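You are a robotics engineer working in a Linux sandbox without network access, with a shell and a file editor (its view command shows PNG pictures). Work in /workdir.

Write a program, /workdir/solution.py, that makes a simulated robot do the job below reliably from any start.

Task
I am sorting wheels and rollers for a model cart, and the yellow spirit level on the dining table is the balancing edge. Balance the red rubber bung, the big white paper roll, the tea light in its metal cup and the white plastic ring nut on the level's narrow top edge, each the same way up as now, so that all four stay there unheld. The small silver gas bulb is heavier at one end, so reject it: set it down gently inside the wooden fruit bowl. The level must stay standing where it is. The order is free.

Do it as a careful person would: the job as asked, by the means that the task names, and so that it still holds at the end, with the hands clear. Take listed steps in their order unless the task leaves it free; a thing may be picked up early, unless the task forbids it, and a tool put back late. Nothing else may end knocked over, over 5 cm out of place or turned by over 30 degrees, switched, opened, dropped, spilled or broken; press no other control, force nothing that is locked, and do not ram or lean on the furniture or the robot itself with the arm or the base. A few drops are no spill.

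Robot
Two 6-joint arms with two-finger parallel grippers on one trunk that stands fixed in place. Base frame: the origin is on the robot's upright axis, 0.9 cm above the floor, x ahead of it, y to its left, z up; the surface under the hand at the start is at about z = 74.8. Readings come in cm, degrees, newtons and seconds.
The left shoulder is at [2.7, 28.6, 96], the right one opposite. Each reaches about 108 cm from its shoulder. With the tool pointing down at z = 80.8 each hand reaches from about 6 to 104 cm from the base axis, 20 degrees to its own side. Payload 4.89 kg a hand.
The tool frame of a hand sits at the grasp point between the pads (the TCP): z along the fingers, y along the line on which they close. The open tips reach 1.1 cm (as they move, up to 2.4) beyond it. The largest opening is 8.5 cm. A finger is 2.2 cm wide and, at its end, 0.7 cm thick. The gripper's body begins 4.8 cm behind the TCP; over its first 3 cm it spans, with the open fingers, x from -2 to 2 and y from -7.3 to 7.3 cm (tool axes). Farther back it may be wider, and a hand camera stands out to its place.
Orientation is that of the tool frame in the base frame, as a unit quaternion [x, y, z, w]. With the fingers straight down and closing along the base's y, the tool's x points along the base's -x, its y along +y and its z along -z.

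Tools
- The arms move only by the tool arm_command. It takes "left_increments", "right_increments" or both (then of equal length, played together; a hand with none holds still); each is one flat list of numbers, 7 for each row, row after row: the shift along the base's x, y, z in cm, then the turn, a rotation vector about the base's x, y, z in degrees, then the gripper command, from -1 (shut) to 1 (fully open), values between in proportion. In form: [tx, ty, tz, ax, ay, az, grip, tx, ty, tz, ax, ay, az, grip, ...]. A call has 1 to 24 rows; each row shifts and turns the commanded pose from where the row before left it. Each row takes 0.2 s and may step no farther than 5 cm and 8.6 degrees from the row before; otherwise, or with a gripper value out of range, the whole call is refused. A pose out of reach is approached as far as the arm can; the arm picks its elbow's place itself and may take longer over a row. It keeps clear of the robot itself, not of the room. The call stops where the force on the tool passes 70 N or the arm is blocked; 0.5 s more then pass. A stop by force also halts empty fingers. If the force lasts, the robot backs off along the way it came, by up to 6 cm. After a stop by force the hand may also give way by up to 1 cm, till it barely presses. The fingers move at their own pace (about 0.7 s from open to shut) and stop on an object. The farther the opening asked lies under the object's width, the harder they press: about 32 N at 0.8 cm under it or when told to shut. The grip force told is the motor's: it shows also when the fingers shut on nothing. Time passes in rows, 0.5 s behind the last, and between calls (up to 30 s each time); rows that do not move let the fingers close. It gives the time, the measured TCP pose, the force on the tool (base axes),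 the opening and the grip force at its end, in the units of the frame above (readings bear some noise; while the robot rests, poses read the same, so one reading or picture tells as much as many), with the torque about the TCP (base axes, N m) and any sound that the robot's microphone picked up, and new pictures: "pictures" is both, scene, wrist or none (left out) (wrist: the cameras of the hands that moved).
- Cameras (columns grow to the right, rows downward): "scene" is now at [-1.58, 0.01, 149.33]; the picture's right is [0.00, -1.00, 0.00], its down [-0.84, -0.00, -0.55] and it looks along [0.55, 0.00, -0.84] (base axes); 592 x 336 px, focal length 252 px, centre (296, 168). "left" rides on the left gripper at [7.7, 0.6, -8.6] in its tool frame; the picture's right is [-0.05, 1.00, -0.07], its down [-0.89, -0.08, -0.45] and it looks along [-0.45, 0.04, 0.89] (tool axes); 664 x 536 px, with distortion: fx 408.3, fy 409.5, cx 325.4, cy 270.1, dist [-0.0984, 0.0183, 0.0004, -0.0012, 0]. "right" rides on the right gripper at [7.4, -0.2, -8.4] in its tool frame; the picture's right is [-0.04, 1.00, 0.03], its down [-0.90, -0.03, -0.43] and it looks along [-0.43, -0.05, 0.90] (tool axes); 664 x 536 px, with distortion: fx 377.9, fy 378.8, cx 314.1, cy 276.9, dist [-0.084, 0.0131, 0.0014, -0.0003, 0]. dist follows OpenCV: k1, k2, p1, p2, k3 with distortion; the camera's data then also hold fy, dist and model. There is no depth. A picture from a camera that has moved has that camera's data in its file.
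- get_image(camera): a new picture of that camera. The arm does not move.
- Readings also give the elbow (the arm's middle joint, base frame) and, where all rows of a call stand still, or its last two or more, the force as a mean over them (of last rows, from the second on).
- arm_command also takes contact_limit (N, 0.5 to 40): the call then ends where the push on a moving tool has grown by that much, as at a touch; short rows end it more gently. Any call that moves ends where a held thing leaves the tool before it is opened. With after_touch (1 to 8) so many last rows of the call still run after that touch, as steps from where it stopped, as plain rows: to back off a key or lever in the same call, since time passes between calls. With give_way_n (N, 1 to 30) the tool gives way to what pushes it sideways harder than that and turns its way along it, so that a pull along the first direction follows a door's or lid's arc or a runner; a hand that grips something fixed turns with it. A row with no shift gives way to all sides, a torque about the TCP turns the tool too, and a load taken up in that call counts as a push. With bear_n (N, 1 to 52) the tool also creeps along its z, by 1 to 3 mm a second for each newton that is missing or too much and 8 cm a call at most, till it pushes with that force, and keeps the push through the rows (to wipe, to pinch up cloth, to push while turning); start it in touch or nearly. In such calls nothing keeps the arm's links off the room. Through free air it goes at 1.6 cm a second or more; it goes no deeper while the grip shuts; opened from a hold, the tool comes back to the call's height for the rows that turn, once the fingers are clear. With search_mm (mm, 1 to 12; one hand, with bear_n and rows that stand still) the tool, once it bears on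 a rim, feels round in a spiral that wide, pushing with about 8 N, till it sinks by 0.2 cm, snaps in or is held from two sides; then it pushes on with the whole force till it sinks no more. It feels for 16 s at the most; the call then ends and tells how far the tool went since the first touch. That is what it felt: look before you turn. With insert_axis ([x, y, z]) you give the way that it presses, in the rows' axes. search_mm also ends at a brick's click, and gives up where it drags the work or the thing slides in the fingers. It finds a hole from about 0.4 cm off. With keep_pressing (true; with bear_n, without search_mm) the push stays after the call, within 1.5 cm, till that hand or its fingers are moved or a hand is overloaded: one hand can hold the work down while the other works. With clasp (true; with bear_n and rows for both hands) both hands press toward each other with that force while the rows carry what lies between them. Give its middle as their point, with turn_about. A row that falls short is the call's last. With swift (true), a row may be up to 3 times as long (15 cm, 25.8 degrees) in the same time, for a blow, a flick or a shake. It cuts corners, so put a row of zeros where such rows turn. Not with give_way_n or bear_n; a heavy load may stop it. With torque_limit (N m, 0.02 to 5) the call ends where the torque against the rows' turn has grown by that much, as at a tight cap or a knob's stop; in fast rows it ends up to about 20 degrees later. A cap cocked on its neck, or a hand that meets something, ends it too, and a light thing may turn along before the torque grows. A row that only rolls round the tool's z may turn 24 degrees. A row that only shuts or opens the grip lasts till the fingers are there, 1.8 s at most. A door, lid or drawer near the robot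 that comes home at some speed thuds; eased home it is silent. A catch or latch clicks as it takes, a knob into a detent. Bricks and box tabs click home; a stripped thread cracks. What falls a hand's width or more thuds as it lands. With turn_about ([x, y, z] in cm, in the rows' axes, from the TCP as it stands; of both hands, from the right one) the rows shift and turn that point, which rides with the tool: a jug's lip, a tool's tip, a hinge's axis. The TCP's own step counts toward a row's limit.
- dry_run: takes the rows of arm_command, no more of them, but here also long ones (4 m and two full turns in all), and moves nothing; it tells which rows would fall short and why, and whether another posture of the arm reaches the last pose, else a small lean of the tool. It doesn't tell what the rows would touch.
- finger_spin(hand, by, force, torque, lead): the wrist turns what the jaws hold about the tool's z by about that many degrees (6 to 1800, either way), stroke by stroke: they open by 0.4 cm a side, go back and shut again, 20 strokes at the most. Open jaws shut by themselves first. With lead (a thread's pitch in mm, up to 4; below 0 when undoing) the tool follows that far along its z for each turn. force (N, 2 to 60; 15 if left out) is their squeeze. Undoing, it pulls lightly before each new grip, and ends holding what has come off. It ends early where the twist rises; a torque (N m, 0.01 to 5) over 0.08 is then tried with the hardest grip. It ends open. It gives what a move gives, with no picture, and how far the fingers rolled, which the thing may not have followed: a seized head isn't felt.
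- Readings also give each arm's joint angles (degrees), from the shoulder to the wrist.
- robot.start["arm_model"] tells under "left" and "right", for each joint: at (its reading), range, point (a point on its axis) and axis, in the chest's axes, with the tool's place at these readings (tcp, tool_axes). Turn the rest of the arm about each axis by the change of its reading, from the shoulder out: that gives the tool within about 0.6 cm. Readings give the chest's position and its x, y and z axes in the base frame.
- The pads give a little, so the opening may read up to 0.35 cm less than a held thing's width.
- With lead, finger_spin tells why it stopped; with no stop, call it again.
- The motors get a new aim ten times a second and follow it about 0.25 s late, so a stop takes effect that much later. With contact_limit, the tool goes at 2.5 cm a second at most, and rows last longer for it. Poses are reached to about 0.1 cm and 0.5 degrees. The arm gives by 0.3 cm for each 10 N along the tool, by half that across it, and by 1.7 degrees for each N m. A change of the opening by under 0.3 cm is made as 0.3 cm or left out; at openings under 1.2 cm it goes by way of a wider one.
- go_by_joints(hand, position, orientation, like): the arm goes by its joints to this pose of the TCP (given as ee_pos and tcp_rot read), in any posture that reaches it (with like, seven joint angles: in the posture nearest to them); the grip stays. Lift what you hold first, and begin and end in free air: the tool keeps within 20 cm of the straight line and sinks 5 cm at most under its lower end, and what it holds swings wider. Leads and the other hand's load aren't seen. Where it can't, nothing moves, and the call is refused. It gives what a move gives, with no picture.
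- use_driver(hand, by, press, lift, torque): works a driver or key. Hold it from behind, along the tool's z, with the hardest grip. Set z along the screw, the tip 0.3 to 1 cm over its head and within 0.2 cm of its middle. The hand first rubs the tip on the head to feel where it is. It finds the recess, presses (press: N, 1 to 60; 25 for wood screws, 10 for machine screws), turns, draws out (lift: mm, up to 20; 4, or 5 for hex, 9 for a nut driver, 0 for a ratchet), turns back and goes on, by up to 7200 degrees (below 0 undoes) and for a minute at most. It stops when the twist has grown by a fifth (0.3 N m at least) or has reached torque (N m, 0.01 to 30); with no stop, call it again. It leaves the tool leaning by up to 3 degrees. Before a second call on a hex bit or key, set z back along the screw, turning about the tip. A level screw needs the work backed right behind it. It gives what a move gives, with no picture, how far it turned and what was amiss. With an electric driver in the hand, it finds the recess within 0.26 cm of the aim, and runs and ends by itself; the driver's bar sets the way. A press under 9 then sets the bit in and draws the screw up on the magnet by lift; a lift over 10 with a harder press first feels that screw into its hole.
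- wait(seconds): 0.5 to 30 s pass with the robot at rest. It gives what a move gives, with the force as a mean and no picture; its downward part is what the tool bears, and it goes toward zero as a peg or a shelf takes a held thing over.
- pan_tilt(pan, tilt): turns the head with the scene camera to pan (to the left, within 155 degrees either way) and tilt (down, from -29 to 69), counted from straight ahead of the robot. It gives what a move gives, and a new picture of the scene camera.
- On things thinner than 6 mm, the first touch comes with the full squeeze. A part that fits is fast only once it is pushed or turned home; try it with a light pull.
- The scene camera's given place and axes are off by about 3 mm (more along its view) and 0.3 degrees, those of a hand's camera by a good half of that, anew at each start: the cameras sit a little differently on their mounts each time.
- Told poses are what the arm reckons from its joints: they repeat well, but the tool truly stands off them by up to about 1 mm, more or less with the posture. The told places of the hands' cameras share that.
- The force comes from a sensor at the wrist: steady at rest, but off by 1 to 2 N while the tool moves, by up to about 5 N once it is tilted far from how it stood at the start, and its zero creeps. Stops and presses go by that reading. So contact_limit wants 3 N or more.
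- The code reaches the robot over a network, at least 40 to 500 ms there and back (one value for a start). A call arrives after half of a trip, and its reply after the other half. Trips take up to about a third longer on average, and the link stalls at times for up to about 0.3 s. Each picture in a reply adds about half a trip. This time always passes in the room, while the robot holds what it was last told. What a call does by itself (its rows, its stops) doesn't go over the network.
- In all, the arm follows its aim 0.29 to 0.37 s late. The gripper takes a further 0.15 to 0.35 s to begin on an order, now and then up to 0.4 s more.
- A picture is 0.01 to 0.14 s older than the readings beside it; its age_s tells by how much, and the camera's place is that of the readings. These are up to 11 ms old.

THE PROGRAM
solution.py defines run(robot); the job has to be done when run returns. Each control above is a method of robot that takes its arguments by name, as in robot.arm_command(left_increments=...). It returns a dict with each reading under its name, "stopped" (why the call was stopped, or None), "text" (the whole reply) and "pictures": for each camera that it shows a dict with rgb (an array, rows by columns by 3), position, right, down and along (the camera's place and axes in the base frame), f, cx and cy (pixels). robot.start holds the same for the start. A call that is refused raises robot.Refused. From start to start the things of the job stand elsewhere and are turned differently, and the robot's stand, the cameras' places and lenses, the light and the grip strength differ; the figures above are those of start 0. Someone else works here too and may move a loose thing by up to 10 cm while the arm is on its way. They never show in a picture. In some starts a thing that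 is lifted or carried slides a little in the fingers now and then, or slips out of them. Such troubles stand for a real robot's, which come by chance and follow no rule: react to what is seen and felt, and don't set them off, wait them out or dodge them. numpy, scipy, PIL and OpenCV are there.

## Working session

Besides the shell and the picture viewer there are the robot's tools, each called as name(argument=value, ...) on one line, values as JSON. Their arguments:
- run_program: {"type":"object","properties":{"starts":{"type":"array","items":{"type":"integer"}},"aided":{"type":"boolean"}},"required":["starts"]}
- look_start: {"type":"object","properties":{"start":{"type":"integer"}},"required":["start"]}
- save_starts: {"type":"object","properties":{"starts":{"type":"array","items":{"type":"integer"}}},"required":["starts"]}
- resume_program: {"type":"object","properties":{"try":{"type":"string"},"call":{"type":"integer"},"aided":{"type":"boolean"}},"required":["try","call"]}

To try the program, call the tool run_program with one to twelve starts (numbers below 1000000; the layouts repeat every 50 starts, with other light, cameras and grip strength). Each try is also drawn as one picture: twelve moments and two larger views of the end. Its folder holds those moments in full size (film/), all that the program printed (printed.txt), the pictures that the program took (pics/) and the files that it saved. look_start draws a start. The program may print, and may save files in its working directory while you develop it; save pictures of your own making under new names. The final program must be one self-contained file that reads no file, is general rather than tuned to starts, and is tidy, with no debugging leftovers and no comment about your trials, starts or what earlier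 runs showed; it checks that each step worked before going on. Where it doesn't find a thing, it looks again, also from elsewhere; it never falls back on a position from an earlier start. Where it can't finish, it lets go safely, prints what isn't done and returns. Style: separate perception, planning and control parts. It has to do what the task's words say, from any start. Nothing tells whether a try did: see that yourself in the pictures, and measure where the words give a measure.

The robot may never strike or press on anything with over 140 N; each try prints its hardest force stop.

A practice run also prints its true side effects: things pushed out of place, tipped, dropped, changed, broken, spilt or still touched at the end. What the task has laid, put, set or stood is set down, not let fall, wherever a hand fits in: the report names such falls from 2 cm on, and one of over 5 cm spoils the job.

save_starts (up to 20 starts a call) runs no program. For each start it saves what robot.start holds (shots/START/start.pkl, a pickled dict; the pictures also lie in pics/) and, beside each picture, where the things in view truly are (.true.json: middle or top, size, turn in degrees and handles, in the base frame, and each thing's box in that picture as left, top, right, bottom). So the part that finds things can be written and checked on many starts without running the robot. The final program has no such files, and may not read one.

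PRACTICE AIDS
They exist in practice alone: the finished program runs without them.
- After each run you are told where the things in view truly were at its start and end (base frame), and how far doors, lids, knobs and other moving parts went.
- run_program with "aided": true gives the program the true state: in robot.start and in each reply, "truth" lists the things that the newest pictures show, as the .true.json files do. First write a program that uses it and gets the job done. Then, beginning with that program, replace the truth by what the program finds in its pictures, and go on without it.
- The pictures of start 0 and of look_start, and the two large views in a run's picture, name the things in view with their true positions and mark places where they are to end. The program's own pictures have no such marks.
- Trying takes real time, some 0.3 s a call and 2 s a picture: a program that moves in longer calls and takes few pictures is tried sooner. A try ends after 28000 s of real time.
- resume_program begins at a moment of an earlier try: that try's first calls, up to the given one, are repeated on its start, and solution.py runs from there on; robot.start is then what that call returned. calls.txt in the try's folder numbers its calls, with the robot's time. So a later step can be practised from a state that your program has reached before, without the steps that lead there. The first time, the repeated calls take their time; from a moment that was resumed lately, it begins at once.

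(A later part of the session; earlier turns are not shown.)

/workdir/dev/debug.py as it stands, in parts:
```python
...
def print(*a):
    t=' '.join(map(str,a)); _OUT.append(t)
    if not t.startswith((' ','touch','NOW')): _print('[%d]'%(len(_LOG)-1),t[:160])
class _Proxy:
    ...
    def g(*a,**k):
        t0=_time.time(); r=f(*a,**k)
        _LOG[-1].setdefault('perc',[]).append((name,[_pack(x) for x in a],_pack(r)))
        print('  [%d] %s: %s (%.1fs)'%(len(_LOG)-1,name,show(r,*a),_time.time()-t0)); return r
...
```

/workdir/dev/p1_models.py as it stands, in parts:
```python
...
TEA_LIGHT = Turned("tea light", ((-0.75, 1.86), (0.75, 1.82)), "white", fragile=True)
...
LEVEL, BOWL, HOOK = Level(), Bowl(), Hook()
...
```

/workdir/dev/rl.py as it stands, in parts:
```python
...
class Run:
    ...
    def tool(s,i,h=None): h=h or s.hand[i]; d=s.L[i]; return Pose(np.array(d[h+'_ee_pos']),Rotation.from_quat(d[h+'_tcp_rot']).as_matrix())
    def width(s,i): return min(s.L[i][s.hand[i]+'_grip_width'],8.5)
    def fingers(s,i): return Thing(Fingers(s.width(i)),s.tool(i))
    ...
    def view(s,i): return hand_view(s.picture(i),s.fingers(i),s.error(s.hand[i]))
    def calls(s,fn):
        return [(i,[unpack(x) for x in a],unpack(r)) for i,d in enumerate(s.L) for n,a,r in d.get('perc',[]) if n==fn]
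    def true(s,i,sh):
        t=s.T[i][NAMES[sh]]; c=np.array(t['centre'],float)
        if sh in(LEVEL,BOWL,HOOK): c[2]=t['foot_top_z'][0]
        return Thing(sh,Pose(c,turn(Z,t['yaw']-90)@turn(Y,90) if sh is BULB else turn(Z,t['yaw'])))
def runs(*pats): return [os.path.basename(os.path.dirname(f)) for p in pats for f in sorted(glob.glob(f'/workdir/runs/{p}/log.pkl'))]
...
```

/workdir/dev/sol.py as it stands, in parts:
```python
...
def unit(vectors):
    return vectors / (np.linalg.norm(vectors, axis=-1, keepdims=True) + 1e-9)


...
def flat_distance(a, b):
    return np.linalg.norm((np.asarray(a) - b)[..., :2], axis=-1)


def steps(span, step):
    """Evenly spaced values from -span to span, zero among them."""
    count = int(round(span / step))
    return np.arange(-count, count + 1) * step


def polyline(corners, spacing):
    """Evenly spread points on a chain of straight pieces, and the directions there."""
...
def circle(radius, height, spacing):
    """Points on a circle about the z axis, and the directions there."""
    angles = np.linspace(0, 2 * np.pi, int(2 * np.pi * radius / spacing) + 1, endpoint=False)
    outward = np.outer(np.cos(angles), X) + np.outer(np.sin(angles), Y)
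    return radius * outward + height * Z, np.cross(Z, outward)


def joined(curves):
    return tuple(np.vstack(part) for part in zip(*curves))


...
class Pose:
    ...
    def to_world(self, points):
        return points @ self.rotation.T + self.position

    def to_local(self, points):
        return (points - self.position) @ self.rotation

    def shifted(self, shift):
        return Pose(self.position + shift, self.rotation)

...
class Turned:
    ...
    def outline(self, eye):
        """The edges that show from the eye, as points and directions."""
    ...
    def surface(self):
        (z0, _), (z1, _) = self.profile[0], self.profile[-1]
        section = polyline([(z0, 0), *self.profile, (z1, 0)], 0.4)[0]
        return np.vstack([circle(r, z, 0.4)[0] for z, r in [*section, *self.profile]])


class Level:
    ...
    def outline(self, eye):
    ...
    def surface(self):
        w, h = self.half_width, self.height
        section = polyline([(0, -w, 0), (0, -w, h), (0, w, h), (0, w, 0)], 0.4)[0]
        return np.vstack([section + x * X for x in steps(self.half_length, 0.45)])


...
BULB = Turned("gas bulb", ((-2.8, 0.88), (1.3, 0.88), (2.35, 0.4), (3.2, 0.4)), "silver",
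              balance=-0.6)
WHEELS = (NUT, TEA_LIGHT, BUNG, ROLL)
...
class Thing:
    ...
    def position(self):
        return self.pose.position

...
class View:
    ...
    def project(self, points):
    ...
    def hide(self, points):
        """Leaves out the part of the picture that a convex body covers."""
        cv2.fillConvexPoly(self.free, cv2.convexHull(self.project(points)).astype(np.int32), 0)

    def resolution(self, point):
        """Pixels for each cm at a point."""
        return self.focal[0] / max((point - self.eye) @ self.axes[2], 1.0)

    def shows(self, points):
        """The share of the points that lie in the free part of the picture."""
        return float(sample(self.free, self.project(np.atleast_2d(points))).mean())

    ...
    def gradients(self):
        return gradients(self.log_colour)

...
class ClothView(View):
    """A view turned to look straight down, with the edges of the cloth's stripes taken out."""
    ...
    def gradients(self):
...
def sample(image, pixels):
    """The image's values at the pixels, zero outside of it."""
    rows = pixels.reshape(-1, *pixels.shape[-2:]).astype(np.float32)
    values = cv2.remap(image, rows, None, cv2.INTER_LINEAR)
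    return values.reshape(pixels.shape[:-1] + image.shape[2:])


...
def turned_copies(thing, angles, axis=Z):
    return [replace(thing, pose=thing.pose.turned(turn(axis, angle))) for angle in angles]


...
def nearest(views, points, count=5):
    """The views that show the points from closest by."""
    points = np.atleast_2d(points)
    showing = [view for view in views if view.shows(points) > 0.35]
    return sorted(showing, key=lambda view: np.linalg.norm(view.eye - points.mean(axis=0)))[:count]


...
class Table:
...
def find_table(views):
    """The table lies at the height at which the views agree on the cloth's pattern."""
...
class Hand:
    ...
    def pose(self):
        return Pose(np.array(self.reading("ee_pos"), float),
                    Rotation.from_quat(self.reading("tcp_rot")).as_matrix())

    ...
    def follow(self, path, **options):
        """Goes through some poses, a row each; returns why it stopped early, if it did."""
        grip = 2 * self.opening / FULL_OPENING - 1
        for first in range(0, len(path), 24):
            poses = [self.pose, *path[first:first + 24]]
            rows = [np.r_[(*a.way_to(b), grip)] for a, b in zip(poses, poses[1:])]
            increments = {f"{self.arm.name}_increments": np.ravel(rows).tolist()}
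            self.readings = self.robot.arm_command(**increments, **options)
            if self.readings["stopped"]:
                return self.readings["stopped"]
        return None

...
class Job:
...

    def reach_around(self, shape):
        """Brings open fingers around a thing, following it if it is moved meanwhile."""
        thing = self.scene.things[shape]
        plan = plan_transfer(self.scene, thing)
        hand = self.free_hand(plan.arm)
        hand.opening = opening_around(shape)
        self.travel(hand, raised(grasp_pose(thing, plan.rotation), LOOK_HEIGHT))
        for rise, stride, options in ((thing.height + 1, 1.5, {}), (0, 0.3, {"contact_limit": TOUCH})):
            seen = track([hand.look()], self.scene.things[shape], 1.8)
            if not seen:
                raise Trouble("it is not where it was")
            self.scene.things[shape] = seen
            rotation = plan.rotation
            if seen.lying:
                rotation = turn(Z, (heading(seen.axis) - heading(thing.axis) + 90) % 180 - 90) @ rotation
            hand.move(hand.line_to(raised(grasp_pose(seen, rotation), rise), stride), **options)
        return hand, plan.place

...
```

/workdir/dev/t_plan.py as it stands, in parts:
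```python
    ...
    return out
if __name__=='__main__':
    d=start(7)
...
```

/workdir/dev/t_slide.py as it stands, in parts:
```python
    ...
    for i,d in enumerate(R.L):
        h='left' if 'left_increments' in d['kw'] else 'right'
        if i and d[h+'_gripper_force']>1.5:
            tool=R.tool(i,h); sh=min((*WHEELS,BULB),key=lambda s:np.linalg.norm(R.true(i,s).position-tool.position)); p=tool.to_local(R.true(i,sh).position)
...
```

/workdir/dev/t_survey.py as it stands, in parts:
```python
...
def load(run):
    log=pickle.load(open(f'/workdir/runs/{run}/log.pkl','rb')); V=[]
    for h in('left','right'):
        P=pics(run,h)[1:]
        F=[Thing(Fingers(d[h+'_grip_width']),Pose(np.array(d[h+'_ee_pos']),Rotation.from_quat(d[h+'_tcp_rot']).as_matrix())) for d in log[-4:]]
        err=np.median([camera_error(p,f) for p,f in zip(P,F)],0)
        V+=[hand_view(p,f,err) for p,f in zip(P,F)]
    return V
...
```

```bash
cd /workdir/dev && cat > t_close.py <<'E'
from rl import *
import sol
cv2.setNumThreads(1)
def field(view,sig,ts,thr):
    lc=cv2.GaussianBlur(view.log_colour,(0,0),sig) if sig else view.log_colour; gx,gy=gradients(lc)
    f=np.dstack([(gx*gx-gy*gy).sum(2),(2*gx*gy).sum(2),(gx*gx+gy*gy).sum(2)])
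    if ts: f=cv2.GaussianBlur(f,(0,0),ts)
    return np.ascontiguousarray(f[...,:2]/(f[...,2:]+thr**2))
def sup(view,F,thing,shifts,ks):
    points,directions=thing.outline(view.eye); points=points[::2]; directions=directions[::2]
    along=view.project(points+.05*directions)-view.project(points); w=np.linalg.norm(along,axis=1); w/=w.sum()
    dx,dy=unit(along).T; px=view.project(points+shifts[:,None]); free=sample(view.free,px); out=[]
    for f in F:
        s=sample(f,px); a=np.maximum(s[...,0]*(dy*dy-dx*dx)-s[...,1]*(2*dx*dy),0)*free
        out+=[(a if k==1 else a*a*a)@w/np.maximum(free@w,.75) for k in ks]
    return np.array(out)
VAR=eval(os.environ.get('VAR','[(1.1,0,.008),(1.1,0,.015),(1.1,1.5,.008),(1.1,1.5,.015),(0,1.5,.015),(2,0,.01)]')); KS=(1,3)
def go(n):
    R=Run(n); out=[]
    for i,a,r in R.calls('track'):
        if 'reach_around' not in R.L[i]['stack']: continue
        sh=a[1].shape; t=R.true(i,sh); v=R.view(i)
        if v.shows(t.surface())<.8 or (n,i) in(('011_start12',141),('011_start12',143),('011_start12',149),('011_start12',151)): continue
        t=replace(t,pose=t.pose.shifted((a[1].position[2]-t.position[2])*Z)); F=[field(v,*var) for var in VAR]
        S=np.array([(x+.11,y+.07,0) for x in steps(9,.3) for y in steps(9,.3)]); S=S[sample(v.free,v.project(t.position+S))>.5]
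        sc=np.max([sup(v,F,g,S,KS) for g in turned_copies(t,np.arange(4,360,15) if t.lying else [0])],0)
        near=np.linalg.norm(S,axis=1)<2; px=v.project(t.position+S)
        far=np.all([np.linalg.norm(px-v.project(o.position[None]),axis=1)>(o.shape.radius+(5 if o.shape is BULB else 1.5))*v.resolution(o.position) for o in [R.true(i,s) for s in(*WHEELS,BULB)]],0)
        out.append((n,i,sh.name,np.c_[sc[:,near].max(1),sc[:,far].max(1),np.linalg.norm(S[near][sc[:,near].argmax(1)],axis=1)]))
    return out
if __name__=='__main__':
    from multiprocessing import Pool
    O=sum(Pool(2).map(go,runs('010_*','011_*')),[])
    for sh in(*WHEELS,BULB):
        A=np.array([o[3] for o in O if o[2]==sh.name]); print(sh.name,len(A))
        for k,var in enumerate(product(VAR,KS)):
            a=A[:,k]; print(' ',*var,'T',*np.percentile(a[:,0],[0,10,50]).round(2),'F',*np.percentile(a[:,1],[50,90,100]).round(2),'gap %.2f'%(a[:,0]-a[:,1]).min(),'e',*np.percentile(a[:,2],[90,100]).round(2))
E
time python t_close.py
```

```text
ring nut 37
  (1.1, 0, 0.008) 1 T 0.58 0.68 0.84 F 0.4 0.53 0.62 gap 0.21 e 0.2 0.3
  (1.1, 0, 0.008) 3 T 0.4 0.51 0.72 F 0.24 0.35 0.45 gap 0.20 e 0.22 0.85
  (1.1, 0, 0.015) 1 T 0.52 0.61 0.81 F 0.35 0.5 0.58 gap 0.20 e 0.22 0.85
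  (1.1, 0, 0.015) 3 T 0.34 0.44 0.68 F 0.2 0.33 0.42 gap 0.17 e 0.22 0.85
  (1.1, 1.5, 0.008) 1 T 0.71 0.77 0.89 F 0.41 0.51 0.66 gap 0.30 e 0.2 0.3
  (1.1, 1.5, 0.008) 3 T 0.55 0.59 0.76 F 0.24 0.31 0.43 gap 0.34 e 0.2 0.3
  (1.1, 1.5, 0.015) 1 T 0.67 0.73 0.87 F 0.37 0.48 0.64 gap 0.32 e 0.2 0.3
  (1.1, 1.5, 0.015) 3 T 0.48 0.52 0.73 F 0.21 0.29 0.4 gap 0.29 e 0.2 0.3
  (0, 1.5, 0.015) 1 T 0.69 0.73 0.88 F 0.36 0.46 0.6 gap 0.35 e 0.2 0.3
  (0, 1.5, 0.015) 3 T 0.48 0.54 0.73 F 0.21 0.27 0.35 gap 0.28 e 0.2 0.3
  (2, 0, 0.01) 1 T 0.64 0.69 0.85 F 0.39 0.53 0.65 gap 0.26 e 0.2 0.3
  (2, 0, 0.01) 3 T 0.48 0.54 0.73 F 0.23 0.36 0.45 gap 0.29 e 0.2 0.3
tea light 29
  (1.1, 0, 0.008) 1 T 0.61 0.68 0.79 F 0.47 0.58 0.64 gap 0.09 e 0.39 0.42
  (1.1, 0, 0.008) 3 T 0.41 0.48 0.63 F 0.31 0.4 0.5 gap 0.09 e 0.39 0.42
  (1.1, 0, 0.015) 1 T 0.56 0.64 0.75 F 0.42 0.54 0.61 gap 0.09 e 0.39 0.42
  (1.1, 0, 0.015) 3 T 0.33 0.41 0.57 F 0.26 0.36 0.46 gap 0.06 e 0.3 0.42
  (1.1, 1.5, 0.008) 1 T 0.71 0.78 0.84 F 0.49 0.59 0.61 gap 0.20 e 0.39 0.42
  (1.1, 1.5, 0.008) 3 T 0.53 0.58 0.69 F 0.31 0.39 0.45 gap 0.22 e 0.39 0.42
  (1.1, 1.5, 0.015) 1 T 0.69 0.74 0.82 F 0.46 0.56 0.59 gap 0.21 e 0.39 0.42
  (1.1, 1.5, 0.015) 3 T 0.48 0.52 0.64 F 0.27 0.36 0.42 gap 0.21 e 0.39 0.42
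  (0, 1.5, 0.015) 1 T 0.7 0.76 0.82 F 0.45 0.54 0.57 gap 0.24 e 0.39 0.42
  (0, 1.5, 0.015) 3 T 0.51 0.53 0.63 F 0.27 0.35 0.37 gap 0.24 e 0.32 0.42
  (2, 0, 0.01) 1 T 0.65 0.68 0.8 F 0.48 0.59 0.66 gap 0.12 e 0.39 0.42
  (2, 0, 0.01) 3 T 0.45 0.51 0.65 F 0.3 0.43 0.51 gap 0.16 e 0.39 0.42
rubber bung 29
  (1.1, 0, 0.008) 1 T 0.64 0.72 0.83 F 0.45 0.51 0.57 gap 0.23 e 0.3 0.3
  (1.1, 0, 0.008) 3 T 0.47 0.56 0.68 F 0.29 0.33 0.36 gap 0.21 e 0.3 0.3
  (1.1, 0, 0.015) 1 T 0.59 0.68 0.8 F 0.4 0.46 0.47 gap 0.22 e 0.3 0.3
  (1.1, 0, 0.015) 3 T 0.41 0.51 0.65 F 0.24 0.27 0.33 gap 0.18 e 0.3 0.3
  (1.1, 1.5, 0.008) 1 T 0.72 0.78 0.85 F 0.45 0.52 0.58 gap 0.24 e 0.3 0.3
  (1.1, 1.5, 0.008) 3 T 0.55 0.59 0.71 F 0.28 0.33 0.41 gap 0.22 e 0.3 0.3
  (1.1, 1.5, 0.015) 1 T 0.69 0.75 0.83 F 0.4 0.47 0.55 gap 0.22 e 0.3 0.3
  (1.1, 1.5, 0.015) 3 T 0.51 0.55 0.67 F 0.26 0.29 0.36 gap 0.20 e 0.26 0.3
  (0, 1.5, 0.015) 1 T 0.68 0.75 0.82 F 0.4 0.46 0.53 gap 0.21 e 0.3 0.3
  (0, 1.5, 0.015) 3 T 0.5 0.55 0.66 F 0.25 0.3 0.35 gap 0.20 e 0.26 0.3
  (2, 0, 0.01) 1 T 0.72 0.76 0.83 F 0.44 0.5 0.55 gap 0.25 e 0.3 0.3
  (2, 0, 0.01) 3 T 0.55 0.6 0.71 F 0.28 0.31 0.38 gap 0.27 e 0.3 0.3
paper roll 34
  (1.1, 0, 0.008) 1 T 0.7 0.71 0.81 F 0.36 0.4 0.47 gap 0.33 e 0.3 0.3
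  (1.1, 0, 0.008) 3 T 0.54 0.56 0.69 F 0.21 0.24 0.34 gap 0.33 e 0.3 0.3
  (1.1, 0, 0.015) 1 T 0.63 0.65 0.79 F 0.31 0.35 0.43 gap 0.32 e 0.3 0.3
  (1.1, 0, 0.015) 3 T 0.47 0.49 0.63 F 0.19 0.21 0.3 gap 0.27 e 0.3 0.3
  (1.1, 1.5, 0.008) 1 T 0.72 0.82 0.88 F 0.37 0.41 0.45 gap 0.38 e 0.25 0.3
  (1.1, 1.5, 0.008) 3 T 0.58 0.65 0.76 F 0.21 0.24 0.32 gap 0.39 e 0.25 0.3
  (1.1, 1.5, 0.015) 1 T 0.68 0.77 0.85 F 0.33 0.37 0.42 gap 0.39 e 0.25 0.3
  (1.1, 1.5, 0.015) 3 T 0.52 0.57 0.7 F 0.19 0.21 0.3 gap 0.35 e 0.25 0.3
  (0, 1.5, 0.015) 1 T 0.69 0.76 0.86 F 0.32 0.37 0.43 gap 0.40 e 0.25 0.3
  (0, 1.5, 0.015) 3 T 0.51 0.56 0.69 F 0.19 0.21 0.29 gap 0.34 e 0.25 0.3
  (2, 0, 0.01) 1 T 0.69 0.74 0.83 F 0.36 0.39 0.44 gap 0.36 e 0.29 0.3
  (2, 0, 0.01) 3 T 0.55 0.6 0.71 F 0.21 0.24 0.32 gap 0.34 e 0.29 0.3
gas bulb 43
  (1.1, 0, 0.008) 1 T 0.63 0.66 0.73 F 0.57 0.72 0.75 gap -0.04 e 0.8 1.44
  (1.1, 0, 0.008) 3 T 0.44 0.48 0.57 F 0.44 0.58 0.62 gap -0.03 e 1.08 1.44
  (1.1, 0, 0.015) 1 T 0.56 0.6 0.69 F 0.52 0.67 0.7 gap -0.00 e 0.86 1.15
  (1.1, 0, 0.015) 3 T 0.36 0.4 0.49 F 0.4 0.47 0.58 gap -0.07 e 1.01 1.15
  (1.1, 1.5, 0.008) 1 T 0.65 0.69 0.75 F 0.62 0.74 0.78 gap -0.03 e 0.49 1.44
  (1.1, 1.5, 0.008) 3 T 0.46 0.49 0.6 F 0.48 0.58 0.65 gap -0.10 e 0.67 1.98
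  (1.1, 1.5, 0.015) 1 T 0.6 0.63 0.71 F 0.58 0.69 0.77 gap -0.00 e 0.49 1.44
  (1.1, 1.5, 0.015) 3 T 0.37 0.41 0.52 F 0.43 0.53 0.63 gap -0.14 e 1.0 1.67
  (0, 1.5, 0.015) 1 T 0.6 0.64 0.72 F 0.55 0.67 0.75 gap 0.03 e 0.47 1.01
  (0, 1.5, 0.015) 3 T 0.38 0.41 0.53 F 0.41 0.49 0.6 gap -0.10 e 0.81 1.11
  (2, 0, 0.01) 1 T 0.6 0.63 0.7 F 0.58 0.73 0.76 gap -0.06 e 0.93 1.15
  (2, 0, 0.01) 3 T 0.4 0.45 0.54 F 0.45 0.58 0.62 gap -0.13 e 1.09 1.44
real	0m30.704s
user	0m59.170s
sys	0m1.124s
```

```bash
cd /workdir/dev && cat > t_bulb.py <<'E'
from t_close import *
from t_survey import load
def parts(eye):
    "points, directions, part index"
    toward=unit(eye*(1,1,0)); aside=np.cross(Z,toward); dist=eye@toward; C=[]; P=BULB.profile
    for k,((z0,r0),(z1,r1)) in enumerate(zip(P,P[1:])):
        c=np.clip((r0+(r1-r0)/(z1-z0)*(eye[2]-z0))/dist,-.95,.95)
        for j,ang in enumerate([-np.arccos(c),np.arccos(c),-.65,-.2,.2,.65]):
            out=np.cos(ang)*toward+np.sin(ang)*aside; p,d=polyline([r0*out+z0*Z,r1*out+z1*Z],.3 if j<2 else .45); C.append((p,d,np.full((len(p),1),3*k+min(j,2))))
    for k,(z,r) in enumerate((P[0],P[-1])):
        p,d=circle(r,z,.2); s=p@toward>0; C.append((p[s],d[s],np.full((s.sum(),1),9+k)))
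    return joined(C)
def psup(view,f,thing,shifts):
    p,d,k=parts(thing.pose.to_local(view.eye)); p=thing.pose.to_world(p); d=d@thing.pose.rotation.T
    along=view.project(p+.05*d)-view.project(p); w=np.linalg.norm(along,axis=1)[:,None]*(k==np.arange(11)); w=(w/w.sum(0)).astype(np.float32)
    dx,dy=unit(along).T; px=view.project(p+shifts[:,None]); s=sample(f,px)
    return (np.maximum(s[...,0]*(dy*dy-dx*dx)-s[...,1]*(2*dx*dy),0))@w
W={'outl':[4,4,0,1.1,1.1,0,.8,.8,0,1.8,.8],'cur':[4,4,16,1.1,1.1,0,.8,.8,0,1.8,.8],'all':[4,4,8,1.1,1.1,2,.8,.8,1,1.8,.8],'eq':[1,1,1,1,1,1,.5,.5,.5,1,.5],'eq2':[1,1,2,1,1,1,.5,.5,.5,2,1]}
W={k:np.array(w)/sum(w) for k,w in W.items()}
def scores(P): return np.array([P@w for w in W.values()]+[(np.sqrt(P)@w)**2 for w in W.values()]+[np.exp(np.log(P+.1)@w)-.1 for w in W.values()])
LAB=[m+k for m in('','sq-','geo-') for k in W]
def ev(V,t,others,S,ts):
    F=[field(v,0,ts,.015)*v.free[...,None] for v in V]
    sc=np.max([np.sort([scores(psup(v,f,g,S)) for v,f in zip(V,F)],0)[-3:].mean(0) for g in turned_copies(t,np.arange(4,360,15))],0)
    near=np.linalg.norm(S,axis=1)<2; far=np.all([flat_distance(t.position+S,o.position)>o.shape.radius+4 for o in others],0)
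    return np.c_[sc[:,near].max(1),sc[:,far].max(1),np.linalg.norm(S[near][sc[:,near].argmax(1)],axis=1)]
def close(n):
    R=Run(n); out=[]
    for i,a,r in R.calls('track'):
        if 'reach_around' not in R.L[i]['stack'] or a[1].shape is not BULB: continue
        t=R.true(i,BULB); v=R.view(i)
        if v.shows(t.surface())<.8: continue
        t=replace(t,pose=t.pose.shifted((a[1].position[2]-t.position[2])*Z))
        S=np.array([(x+.11,y+.07,0) for x in steps(9,.3) for y in steps(9,.3)]); S=S[sample(v.free,v.project(t.position+S))>.5]
        out.append(ev([v],t,[R.true(i,s) for s in(*WHEELS,BULB)],S,1.5))
    return out
def survey(n):
    R=Run(n); I=list(R.files)[:8]; t=R.true(I[-1],BULB); V=nearest([R.view(i) for i in I],t.position)
    S=np.array([(x+.11,y+.07,0) for x in steps(9,.3) for y in steps(12,.3)])
    return [ev(V,t,[R.true(I[-1],s) for s in(*WHEELS,BULB)],S,float(os.environ.get('TS',1)))]
if __name__=='__main__':
    from multiprocessing import Pool
    for f in(close,survey):
        A=np.array(sum(Pool(2).map(f,runs('010_*','011_*')),[])); print(f.__name__,len(A))
        for k,var in enumerate(LAB):
            a=A[:,k]; print(' ',var,'T',*np.percentile(a[:,0],[0,10,50]).round(2),'F',*np.percentile(a[:,1],[50,90,100]).round(2),'gap %.2f'%(a[:,0]-a[:,1]).min(),'e',*np.percentile(a[:,2],[90,100]).round(2))
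E
time python t_bulb.py
```

```text
close 43
  outl T 0.56 0.64 0.7 F 0.68 0.75 0.77 gap -0.17 e 0.48 1.67
  cur T 0.62 0.65 0.74 F 0.53 0.66 0.75 gap 0.02 e 0.54 1.74
  all T 0.62 0.65 0.72 F 0.53 0.63 0.74 gap 0.03 e 0.3 1.15
  eq T 0.6 0.63 0.7 F 0.54 0.61 0.66 gap 0.05 e 0.54 1.8
  eq2 T 0.57 0.6 0.67 F 0.51 0.56 0.62 gap 0.04 e 0.49 1.11
  sq-outl T 0.52 0.61 0.67 F 0.63 0.7 0.73 gap -0.13 e 0.48 1.67
  sq-cur T 0.6 0.64 0.73 F 0.49 0.62 0.7 gap 0.04 e 0.49 1.23
  sq-all T 0.59 0.63 0.69 F 0.49 0.59 0.68 gap 0.04 e 0.37 1.15
  sq-eq T 0.55 0.61 0.68 F 0.47 0.57 0.61 gap 0.07 e 0.49 0.93
  sq-eq2 T 0.52 0.57 0.66 F 0.46 0.51 0.59 gap 0.03 e 0.53 0.93
  geo-outl T 0.5 0.58 0.66 F 0.6 0.67 0.72 gap -0.12 e 0.48 1.91
  geo-cur T 0.59 0.63 0.71 F 0.48 0.61 0.67 gap 0.05 e 0.49 1.23
  geo-all T 0.57 0.62 0.68 F 0.47 0.58 0.64 gap 0.05 e 0.37 1.23
  geo-eq T 0.52 0.59 0.67 F 0.45 0.55 0.57 gap 0.07 e 0.53 0.93
  geo-eq2 T 0.51 0.55 0.65 F 0.45 0.5 0.57 gap 0.03 e 0.53 1.67
survey 18
  outl T 0.63 0.64 0.69 F 0.74 0.77 0.78 gap -0.11 e 1.39 1.8
  cur T 0.7 0.74 0.78 F 0.71 0.79 0.79 gap -0.02 e 0.68 0.7
  all T 0.66 0.71 0.74 F 0.69 0.75 0.76 gap -0.04 e 0.83 1.36
  eq T 0.66 0.67 0.72 F 0.64 0.7 0.7 gap -0.01 e 1.19 1.8
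  eq2 T 0.61 0.62 0.69 F 0.61 0.65 0.65 gap -0.00 e 0.85 1.8
  sq-outl T 0.59 0.61 0.66 F 0.7 0.73 0.76 gap -0.11 e 1.39 1.8
  sq-cur T 0.67 0.71 0.75 F 0.69 0.75 0.77 gap -0.02 e 0.51 0.7
  sq-all T 0.63 0.68 0.72 F 0.66 0.72 0.73 gap -0.04 e 0.56 1.15
  sq-eq T 0.62 0.63 0.69 F 0.6 0.65 0.66 gap 0.01 e 0.88 1.8
  sq-eq2 T 0.57 0.57 0.64 F 0.58 0.61 0.63 gap -0.02 e 1.28 1.8
  geo-outl T 0.57 0.59 0.65 F 0.68 0.7 0.74 gap -0.11 e 1.02 1.8
  geo-cur T 0.65 0.69 0.73 F 0.67 0.73 0.75 gap -0.03 e 0.39 0.42
  geo-all T 0.61 0.66 0.71 F 0.65 0.7 0.71 gap -0.04 e 0.56 0.96
  geo-eq T 0.6 0.6 0.67 F 0.58 0.63 0.65 gap -0.01 e 0.88 1.8
  geo-eq2 T 0.54 0.55 0.62 F 0.56 0.6 0.61 gap -0.04 e 1.28 1.8
real	1m19.001s
user	2m29.414s
sys	0m7.146s
```

```bash
cd /workdir/dev && cat > t_bulb2.py <<'E'
from t_bulb import *
import t_bulb
def table(R):
    f=f'cache/{R.name}_table.pkl'
    if not os.path.exists(f):
        t=find_table([R.view(i) for i in list(R.files)[:8]]); pickle.dump((t.height,t.border,t.weave),open(f,'wb'))
    return Table(*pickle.load(open(f,'rb')))
def cfield(v,ts,thr,full):
    gx,gy=v.gradients; hx,hy=gradients(v.log_colour) if full else (gx,gy)
    f=cv2.GaussianBlur(np.dstack([(gx*gx-gy*gy).sum(2),(2*gx*gy).sum(2),(hx*hx+hy*hy).sum(2)]),(0,0),ts)
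    return np.ascontiguousarray(f[...,:2]/(f[...,2:]+thr**2))*v.free[...,None]
WW=np.array([W['cur'],W['all'],W['eq']]).T
LAB=[a+' '+b for a in('raw','disc.5','disc1','discmax.5','cloth.015','cloth.007','clothfull.007') for b in('cur','all','eq')]
def ev(R,i,V,t,S,ts):
    others=[R.true(i,s) for s in(*WHEELS,BULB)]; tb=table(R)
    for v in V:
        for s in(LEVEL,BOWL):
            p=R.true(i,s).surface(); p=p[(p-v.eye)@v.axes[2]>3]
            if len(p): v.hide(p)
    F=[field(v,0,ts,.015)*v.free[...,None] for v in V]; C=[ClothView(v,tb) for v in V]
    CF=[[cfield(c,ts,*a) for c in C] for a in((.015,0),(.007,0),(.007,1))]
    fu=lambda V,F,g,S: np.sort([psup(v,f,g,S)@WW for v,f in zip(V,F)],0)[-3:].mean(0)
    def one(g):
        a,b,c=(fu(V,F,g,S+k*g.axis) for k in(0,-5,5))
        return np.hstack([a,a-.25*(b+c),a-.5*(b+c),a-.5*np.maximum(b,c)]+[fu(C,f,g,S) for f in CF]).T
    sc=np.max([one(g) for g in turned_copies(t,np.arange(4,360,15))],0)
    near=np.linalg.norm(S,axis=1)<2; far=np.all([flat_distance(t.position+S,o.position)>o.shape.radius+4 for o in others],0)
    return np.c_[sc[:,near].max(1),sc[:,far].max(1),np.linalg.norm(S[near][sc[:,near].argmax(1)],axis=1)]
def close(n):
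    R=Run(n); out=[]
    for i,a,r in R.calls('track'):
        if 'reach_around' not in R.L[i]['stack'] or a[1].shape is not BULB: continue
        t=R.true(i,BULB); v=R.view(i)
        if v.shows(t.surface())<.8: continue
        t=replace(t,pose=t.pose.shifted((a[1].position[2]-t.position[2])*Z))
        S=np.array([(x+.11,y+.07,0) for x in steps(9,.3) for y in steps(9,.3)]); S=S[sample(v.free,v.project(t.position+S))>.5]
        out.append(ev(R,i,[v],t,S,1.5))
    return out
def survey(n):
    R=Run(n); I=list(R.files)[:8]; t=R.true(I[-1],BULB); V=nearest([R.view(i) for i in I],t.position,4)
    S=np.array([(x+.11,y+.07,0) for x in steps(9,.35) for y in steps(12,.35)])
    return [ev(R,I[-1],V,t,S,float(os.environ.get('TS',1)))]
if __name__=='__main__':
    from multiprocessing import Pool
    for f in(close,survey):
        A=np.array(sum(Pool(2).map(f,runs('010_*','011_*')),[])); print(f.__name__,len(A))
        for k,var in enumerate(LAB):
            a=A[:,k]; print(' ',var,'T',*np.percentile(a[:,0],[0,10,50]).round(2),'F',*np.percentile(a[:,1],[50,90,100]).round(2),'gap %.2f'%(a[:,0]-a[:,1]).min(),'e',*np.percentile(a[:,2],[90,100]).round(2))
E
time python t_bulb2.py
```

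```text
close 43
  raw cur T 0.62 0.65 0.74 F 0.53 0.66 0.75 gap 0.04 e 0.54 1.74
  raw all T 0.62 0.65 0.72 F 0.53 0.63 0.74 gap 0.03 e 0.3 1.15
  raw eq T 0.6 0.63 0.7 F 0.53 0.6 0.66 gap 0.05 e 0.54 1.8
  disc.5 cur T 0.51 0.58 0.66 F 0.42 0.53 0.58 gap 0.05 e 0.53 1.01
  disc.5 all T 0.52 0.56 0.64 F 0.44 0.5 0.58 gap 0.01 e 0.37 1.15
  disc.5 eq T 0.5 0.56 0.62 F 0.46 0.51 0.56 gap 0.01 e 0.78 1.8
  disc1 cur T 0.44 0.5 0.58 F 0.37 0.46 0.52 gap 0.04 e 0.68 1.36
  disc1 all T 0.43 0.47 0.56 F 0.37 0.44 0.5 gap -0.00 e 0.41 1.15
  disc1 eq T 0.43 0.46 0.54 F 0.41 0.47 0.54 gap 0.00 e 0.86 1.8
  discmax.5 cur T 0.5 0.56 0.63 F 0.4 0.52 0.56 gap 0.05 e 0.56 1.31
  discmax.5 all T 0.51 0.55 0.61 F 0.43 0.48 0.57 gap 0.01 e 0.39 1.15
  discmax.5 eq T 0.49 0.53 0.59 F 0.44 0.49 0.54 gap 0.02 e 0.6 1.8
  cloth.015 cur T 0.42 0.49 0.66 F 0.28 0.45 0.58 gap 0.16 e 0.55 0.96
  cloth.015 all T 0.46 0.5 0.63 F 0.25 0.38 0.54 gap 0.21 e 0.54 0.96
  cloth.015 eq T 0.47 0.53 0.64 F 0.28 0.42 0.52 gap 0.15 e 0.46 0.75
  cloth.007 cur T 0.54 0.6 0.72 F 0.38 0.53 0.61 gap 0.11 e 0.64 0.95
  cloth.007 all T 0.54 0.59 0.71 F 0.33 0.47 0.59 gap 0.16 e 0.54 0.72
  cloth.007 eq T 0.56 0.61 0.71 F 0.36 0.47 0.59 gap 0.12 e 0.56 0.8
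  clothfull.007 cur T 0.2 0.27 0.41 F 0.2 0.3 0.42 gap -0.08 e 0.53 0.96
  clothfull.007 all T 0.21 0.3 0.42 F 0.19 0.26 0.34 gap -0.02 e 0.46 0.95
  clothfull.007 eq T 0.29 0.34 0.42 F 0.2 0.3 0.37 gap 0.04 e 0.39 0.82
survey 18
  raw cur T 0.66 0.73 0.77 F 0.69 0.75 0.77 gap -0.05 e 1.03 1.99
  raw all T 0.63 0.7 0.73 F 0.68 0.73 0.75 gap -0.07 e 0.8 1.99
  raw eq T 0.6 0.65 0.71 F 0.64 0.67 0.69 gap -0.05 e 1.25 1.93
  disc.5 cur T 0.52 0.59 0.66 F 0.45 0.53 0.57 gap 0.07 e 0.52 0.78
  disc.5 all T 0.5 0.56 0.63 F 0.46 0.52 0.53 gap 0.03 e 0.44 1.14
  disc.5 eq T 0.51 0.54 0.61 F 0.48 0.51 0.53 gap 0.06 e 1.02 1.15
  disc1 cur T 0.42 0.49 0.58 F 0.34 0.41 0.47 gap 0.10 e 0.69 1.14
  disc1 all T 0.39 0.44 0.53 F 0.34 0.39 0.44 gap 0.09 e 0.51 1.14
  disc1 eq T 0.42 0.45 0.52 F 0.4 0.42 0.44 gap 0.05 e 1.02 1.15
  discmax.5 cur T 0.47 0.58 0.63 F 0.44 0.52 0.55 gap 0.01 e 0.82 0.99
  discmax.5 all T 0.44 0.53 0.59 F 0.46 0.5 0.51 gap -0.01 e 0.65 1.99
  discmax.5 eq T 0.48 0.53 0.58 F 0.45 0.49 0.5 gap 0.04 e 1.14 1.27
  cloth.015 cur T 0.56 0.64 0.76 F 0.25 0.36 0.46 gap 0.16 e 1.11 1.86
  cloth.015 all T 0.53 0.6 0.71 F 0.22 0.31 0.44 gap 0.17 e 1.07 1.19
  cloth.015 eq T 0.52 0.56 0.67 F 0.3 0.36 0.4 gap 0.17 e 1.29 1.39
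  cloth.007 cur T 0.66 0.68 0.78 F 0.35 0.45 0.55 gap 0.23 e 1.28 1.88
  cloth.007 all T 0.62 0.64 0.74 F 0.3 0.39 0.52 gap 0.24 e 1.32 1.86
  cloth.007 eq T 0.57 0.6 0.69 F 0.37 0.41 0.46 gap 0.18 e 1.48 1.96
  clothfull.007 cur T 0.3 0.33 0.48 F 0.12 0.2 0.28 gap 0.11 e 0.87 1.91
  clothfull.007 all T 0.26 0.34 0.44 F 0.11 0.17 0.26 gap 0.09 e 0.83 1.16
  clothfull.007 eq T 0.26 0.34 0.41 F 0.17 0.22 0.25 gap 0.08 e 1.31 1.88
real	5m15.163s
user	9m58.576s
sys	0m25.053s
```

```bash
cd /workdir/dev && cat > z.py <<'E'
from rl import *
for n in runs('010_*','011_*'):
    R=Run(n); seq=[]
    for i,d in enumerate(R.L):
        if not i: continue
        h='left' if 'left_increments' in d['kw'] else 'right'; g=(d['kw'][h+'_increments'][-1]+1)*4.25
        if 'grip' in d['stack'] and np.linalg.norm(R.true(i,TEA_LIGHT).position-R.tool(i,h).position)<3 and g<3.9: seq.append('%.2f:%.2f/%.1f'%(g,d[h+'_grip_width'],d[h+'_gripper_force']))
    if seq: print(n[4:],*seq[:8])
for n in runs('005_*','010_*','011_*'):
    R=Run(n); t0=0
    for i,d in enumerate(R.L):
        if d['stopped'] and 'left the tool' in d['stopped']:
            h='left' if 'left_increments' in d['kw'] else 'right'; p=R.tool(i,h); sh=min((*WHEELS,BULB),key=lambda s:np.linalg.norm(R.true(i-1,s).position-R.tool(i-1,h).position))
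            print(n,i,sh.name,'landed',(R.true(i+1,sh).position-p.position).round(1),'way',(p.position-R.tool(i-1,h).position).round(0),'w',d[h+'_grip_width'],d[h+'_gripper_force'],d['text'][d['text'].find('sound')-5:][:70] if 'sound' in d['text'] else '', [k for k in d if 'sound' in k or 'heard' in k])
E
python z.py
```

```text
start0 3.78:3.81/0.0 3.46:3.72/7.0
start3 3.78:3.81/0.0 3.46:3.71/19.3
start10 3.87:3.85/0.0 3.82:3.85/0.1 3.77:3.74/0.1 3.72:3.74/0.0 3.67:3.74/1.9 3.62:3.74/3.0 3.57:3.74/3.5
start11 3.87:3.87/0.2 3.82:3.80/0.1 3.77:3.80/0.2 3.72:3.77/1.4 3.67:3.77/0.8 3.62:3.72/3.0 3.57:3.72/5.8
start12 3.87:3.89/0.0 3.82:3.79/0.0 3.77:3.79/0.0 3.72:3.77/1.8 3.67:3.77/3.2 3.62:3.77/3.1 3.57:3.77/4.9
start13 3.87:3.92/0.1 3.82:3.81/0.1 3.77:3.81/0.0 3.72:3.74/0.6 3.67:3.74/0.2 3.62:3.74/3.0 3.57:3.51/0.1 3.52:3.51/0.0
start15 3.87:3.93/0.0 3.82:3.80/0.0 3.77:3.83/0.1 3.72:3.76/1.7 3.67:3.76/5.4
start17 3.87:3.93/0.1 3.82:3.83/0.0 3.77:3.83/0.0 3.72:3.76/0.7 3.67:3.76/2.8 3.62:3.76/2.7 3.57:3.76/4.2
start26 3.87:3.93/0.0 3.82:3.84/0.1 3.77:3.84/0.0 3.72:3.80/2.1 3.67:3.76/3.4
start27 3.87:3.89/0.0 3.82:3.77/0.1 3.77:3.77/0.1 3.72:3.77/0.0 3.67:3.77/0.9 3.62:3.77/2.5 3.57:3.77/3.6
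start31 3.87:3.87/0.1 3.82:3.87/0.1 3.77:3.76/0.0 3.72:3.76/0.1 3.67:3.72/1.9 3.62:3.72/3.4
start7 3.87:3.91/0.0 3.82:3.84/0.0 3.77:3.84/0.1 3.72:3.75/1.6 3.67:3.75/3.7
start8 3.87:3.92/0.1 3.82:3.80/0.0 3.77:3.80/0.0 3.72:3.76/1.1 3.67:3.76/2.7 3.62:3.76/2.6 3.57:3.76/3.4
start9 3.87:3.88/0.1 3.82:3.80/0.0 3.77:3.80/0.2 3.72:3.72/0.7 3.67:3.72/0.9 3.62:3.72/4.2
010_start0 115 paper roll landed [-4.   3.9 -7.6] way [ 12. -12.   2.] w 5.71 0.1  []
010_start5 40 gas bulb landed [  3.3   1.9 -13.7] way [0. 0. 0.] w 1.52 0.0  ['heard']
011_start12 59 ring nut landed [-3.5 -0.4 -9.2] way [32.  3.  2.] w 3.48 0.0  []
011_start13 76 tea light landed [ 0.  -0.3 -2.1] way [-0.  0.  0.] w 3.51 0.1  []
011_start13 133 paper roll landed [ 0.  -4.3 -8. ] way [ 0. 17.  1.] w 5.81 0.0  []
011_start15 59 ring nut landed [-6.3  3.  -8.7] way [19.  7.  1.] w 3.53 0.1  []
011_start17 108 rubber bung landed [ 0.1  0.1 -1.1] way [-0.  0.  0.] w 3.41 16.8  []
011_start26 94 rubber bung landed [ 0.1  0.  -1.2] way [-0. -0.  0.] w 3.4 3.9  []
011_start27 38 gas bulb landed [ 1.5 -0.9 -7.2] way [-0. -0.  5.] w 1.61 0.1  []
011_start31 49 ring nut landed [-0.7 -3.2 -9.6] way [ 2. 10.  2.] w 3.17 0.0  []
011_start9 75 rubber bung landed [ 0.1  0.1 -1.1] way [0. 0. 0.] w 3.35 17.8  []
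011_start9 97 paper roll landed [-4.5  3.3 -7.2] way [ 9. -7.  1.] w 5.68 0.0  []
011_start9 172 ring nut landed [ 0.1 -0.1  3.7] way [-0.  0. -0.] w 3.28 4.0  []
```

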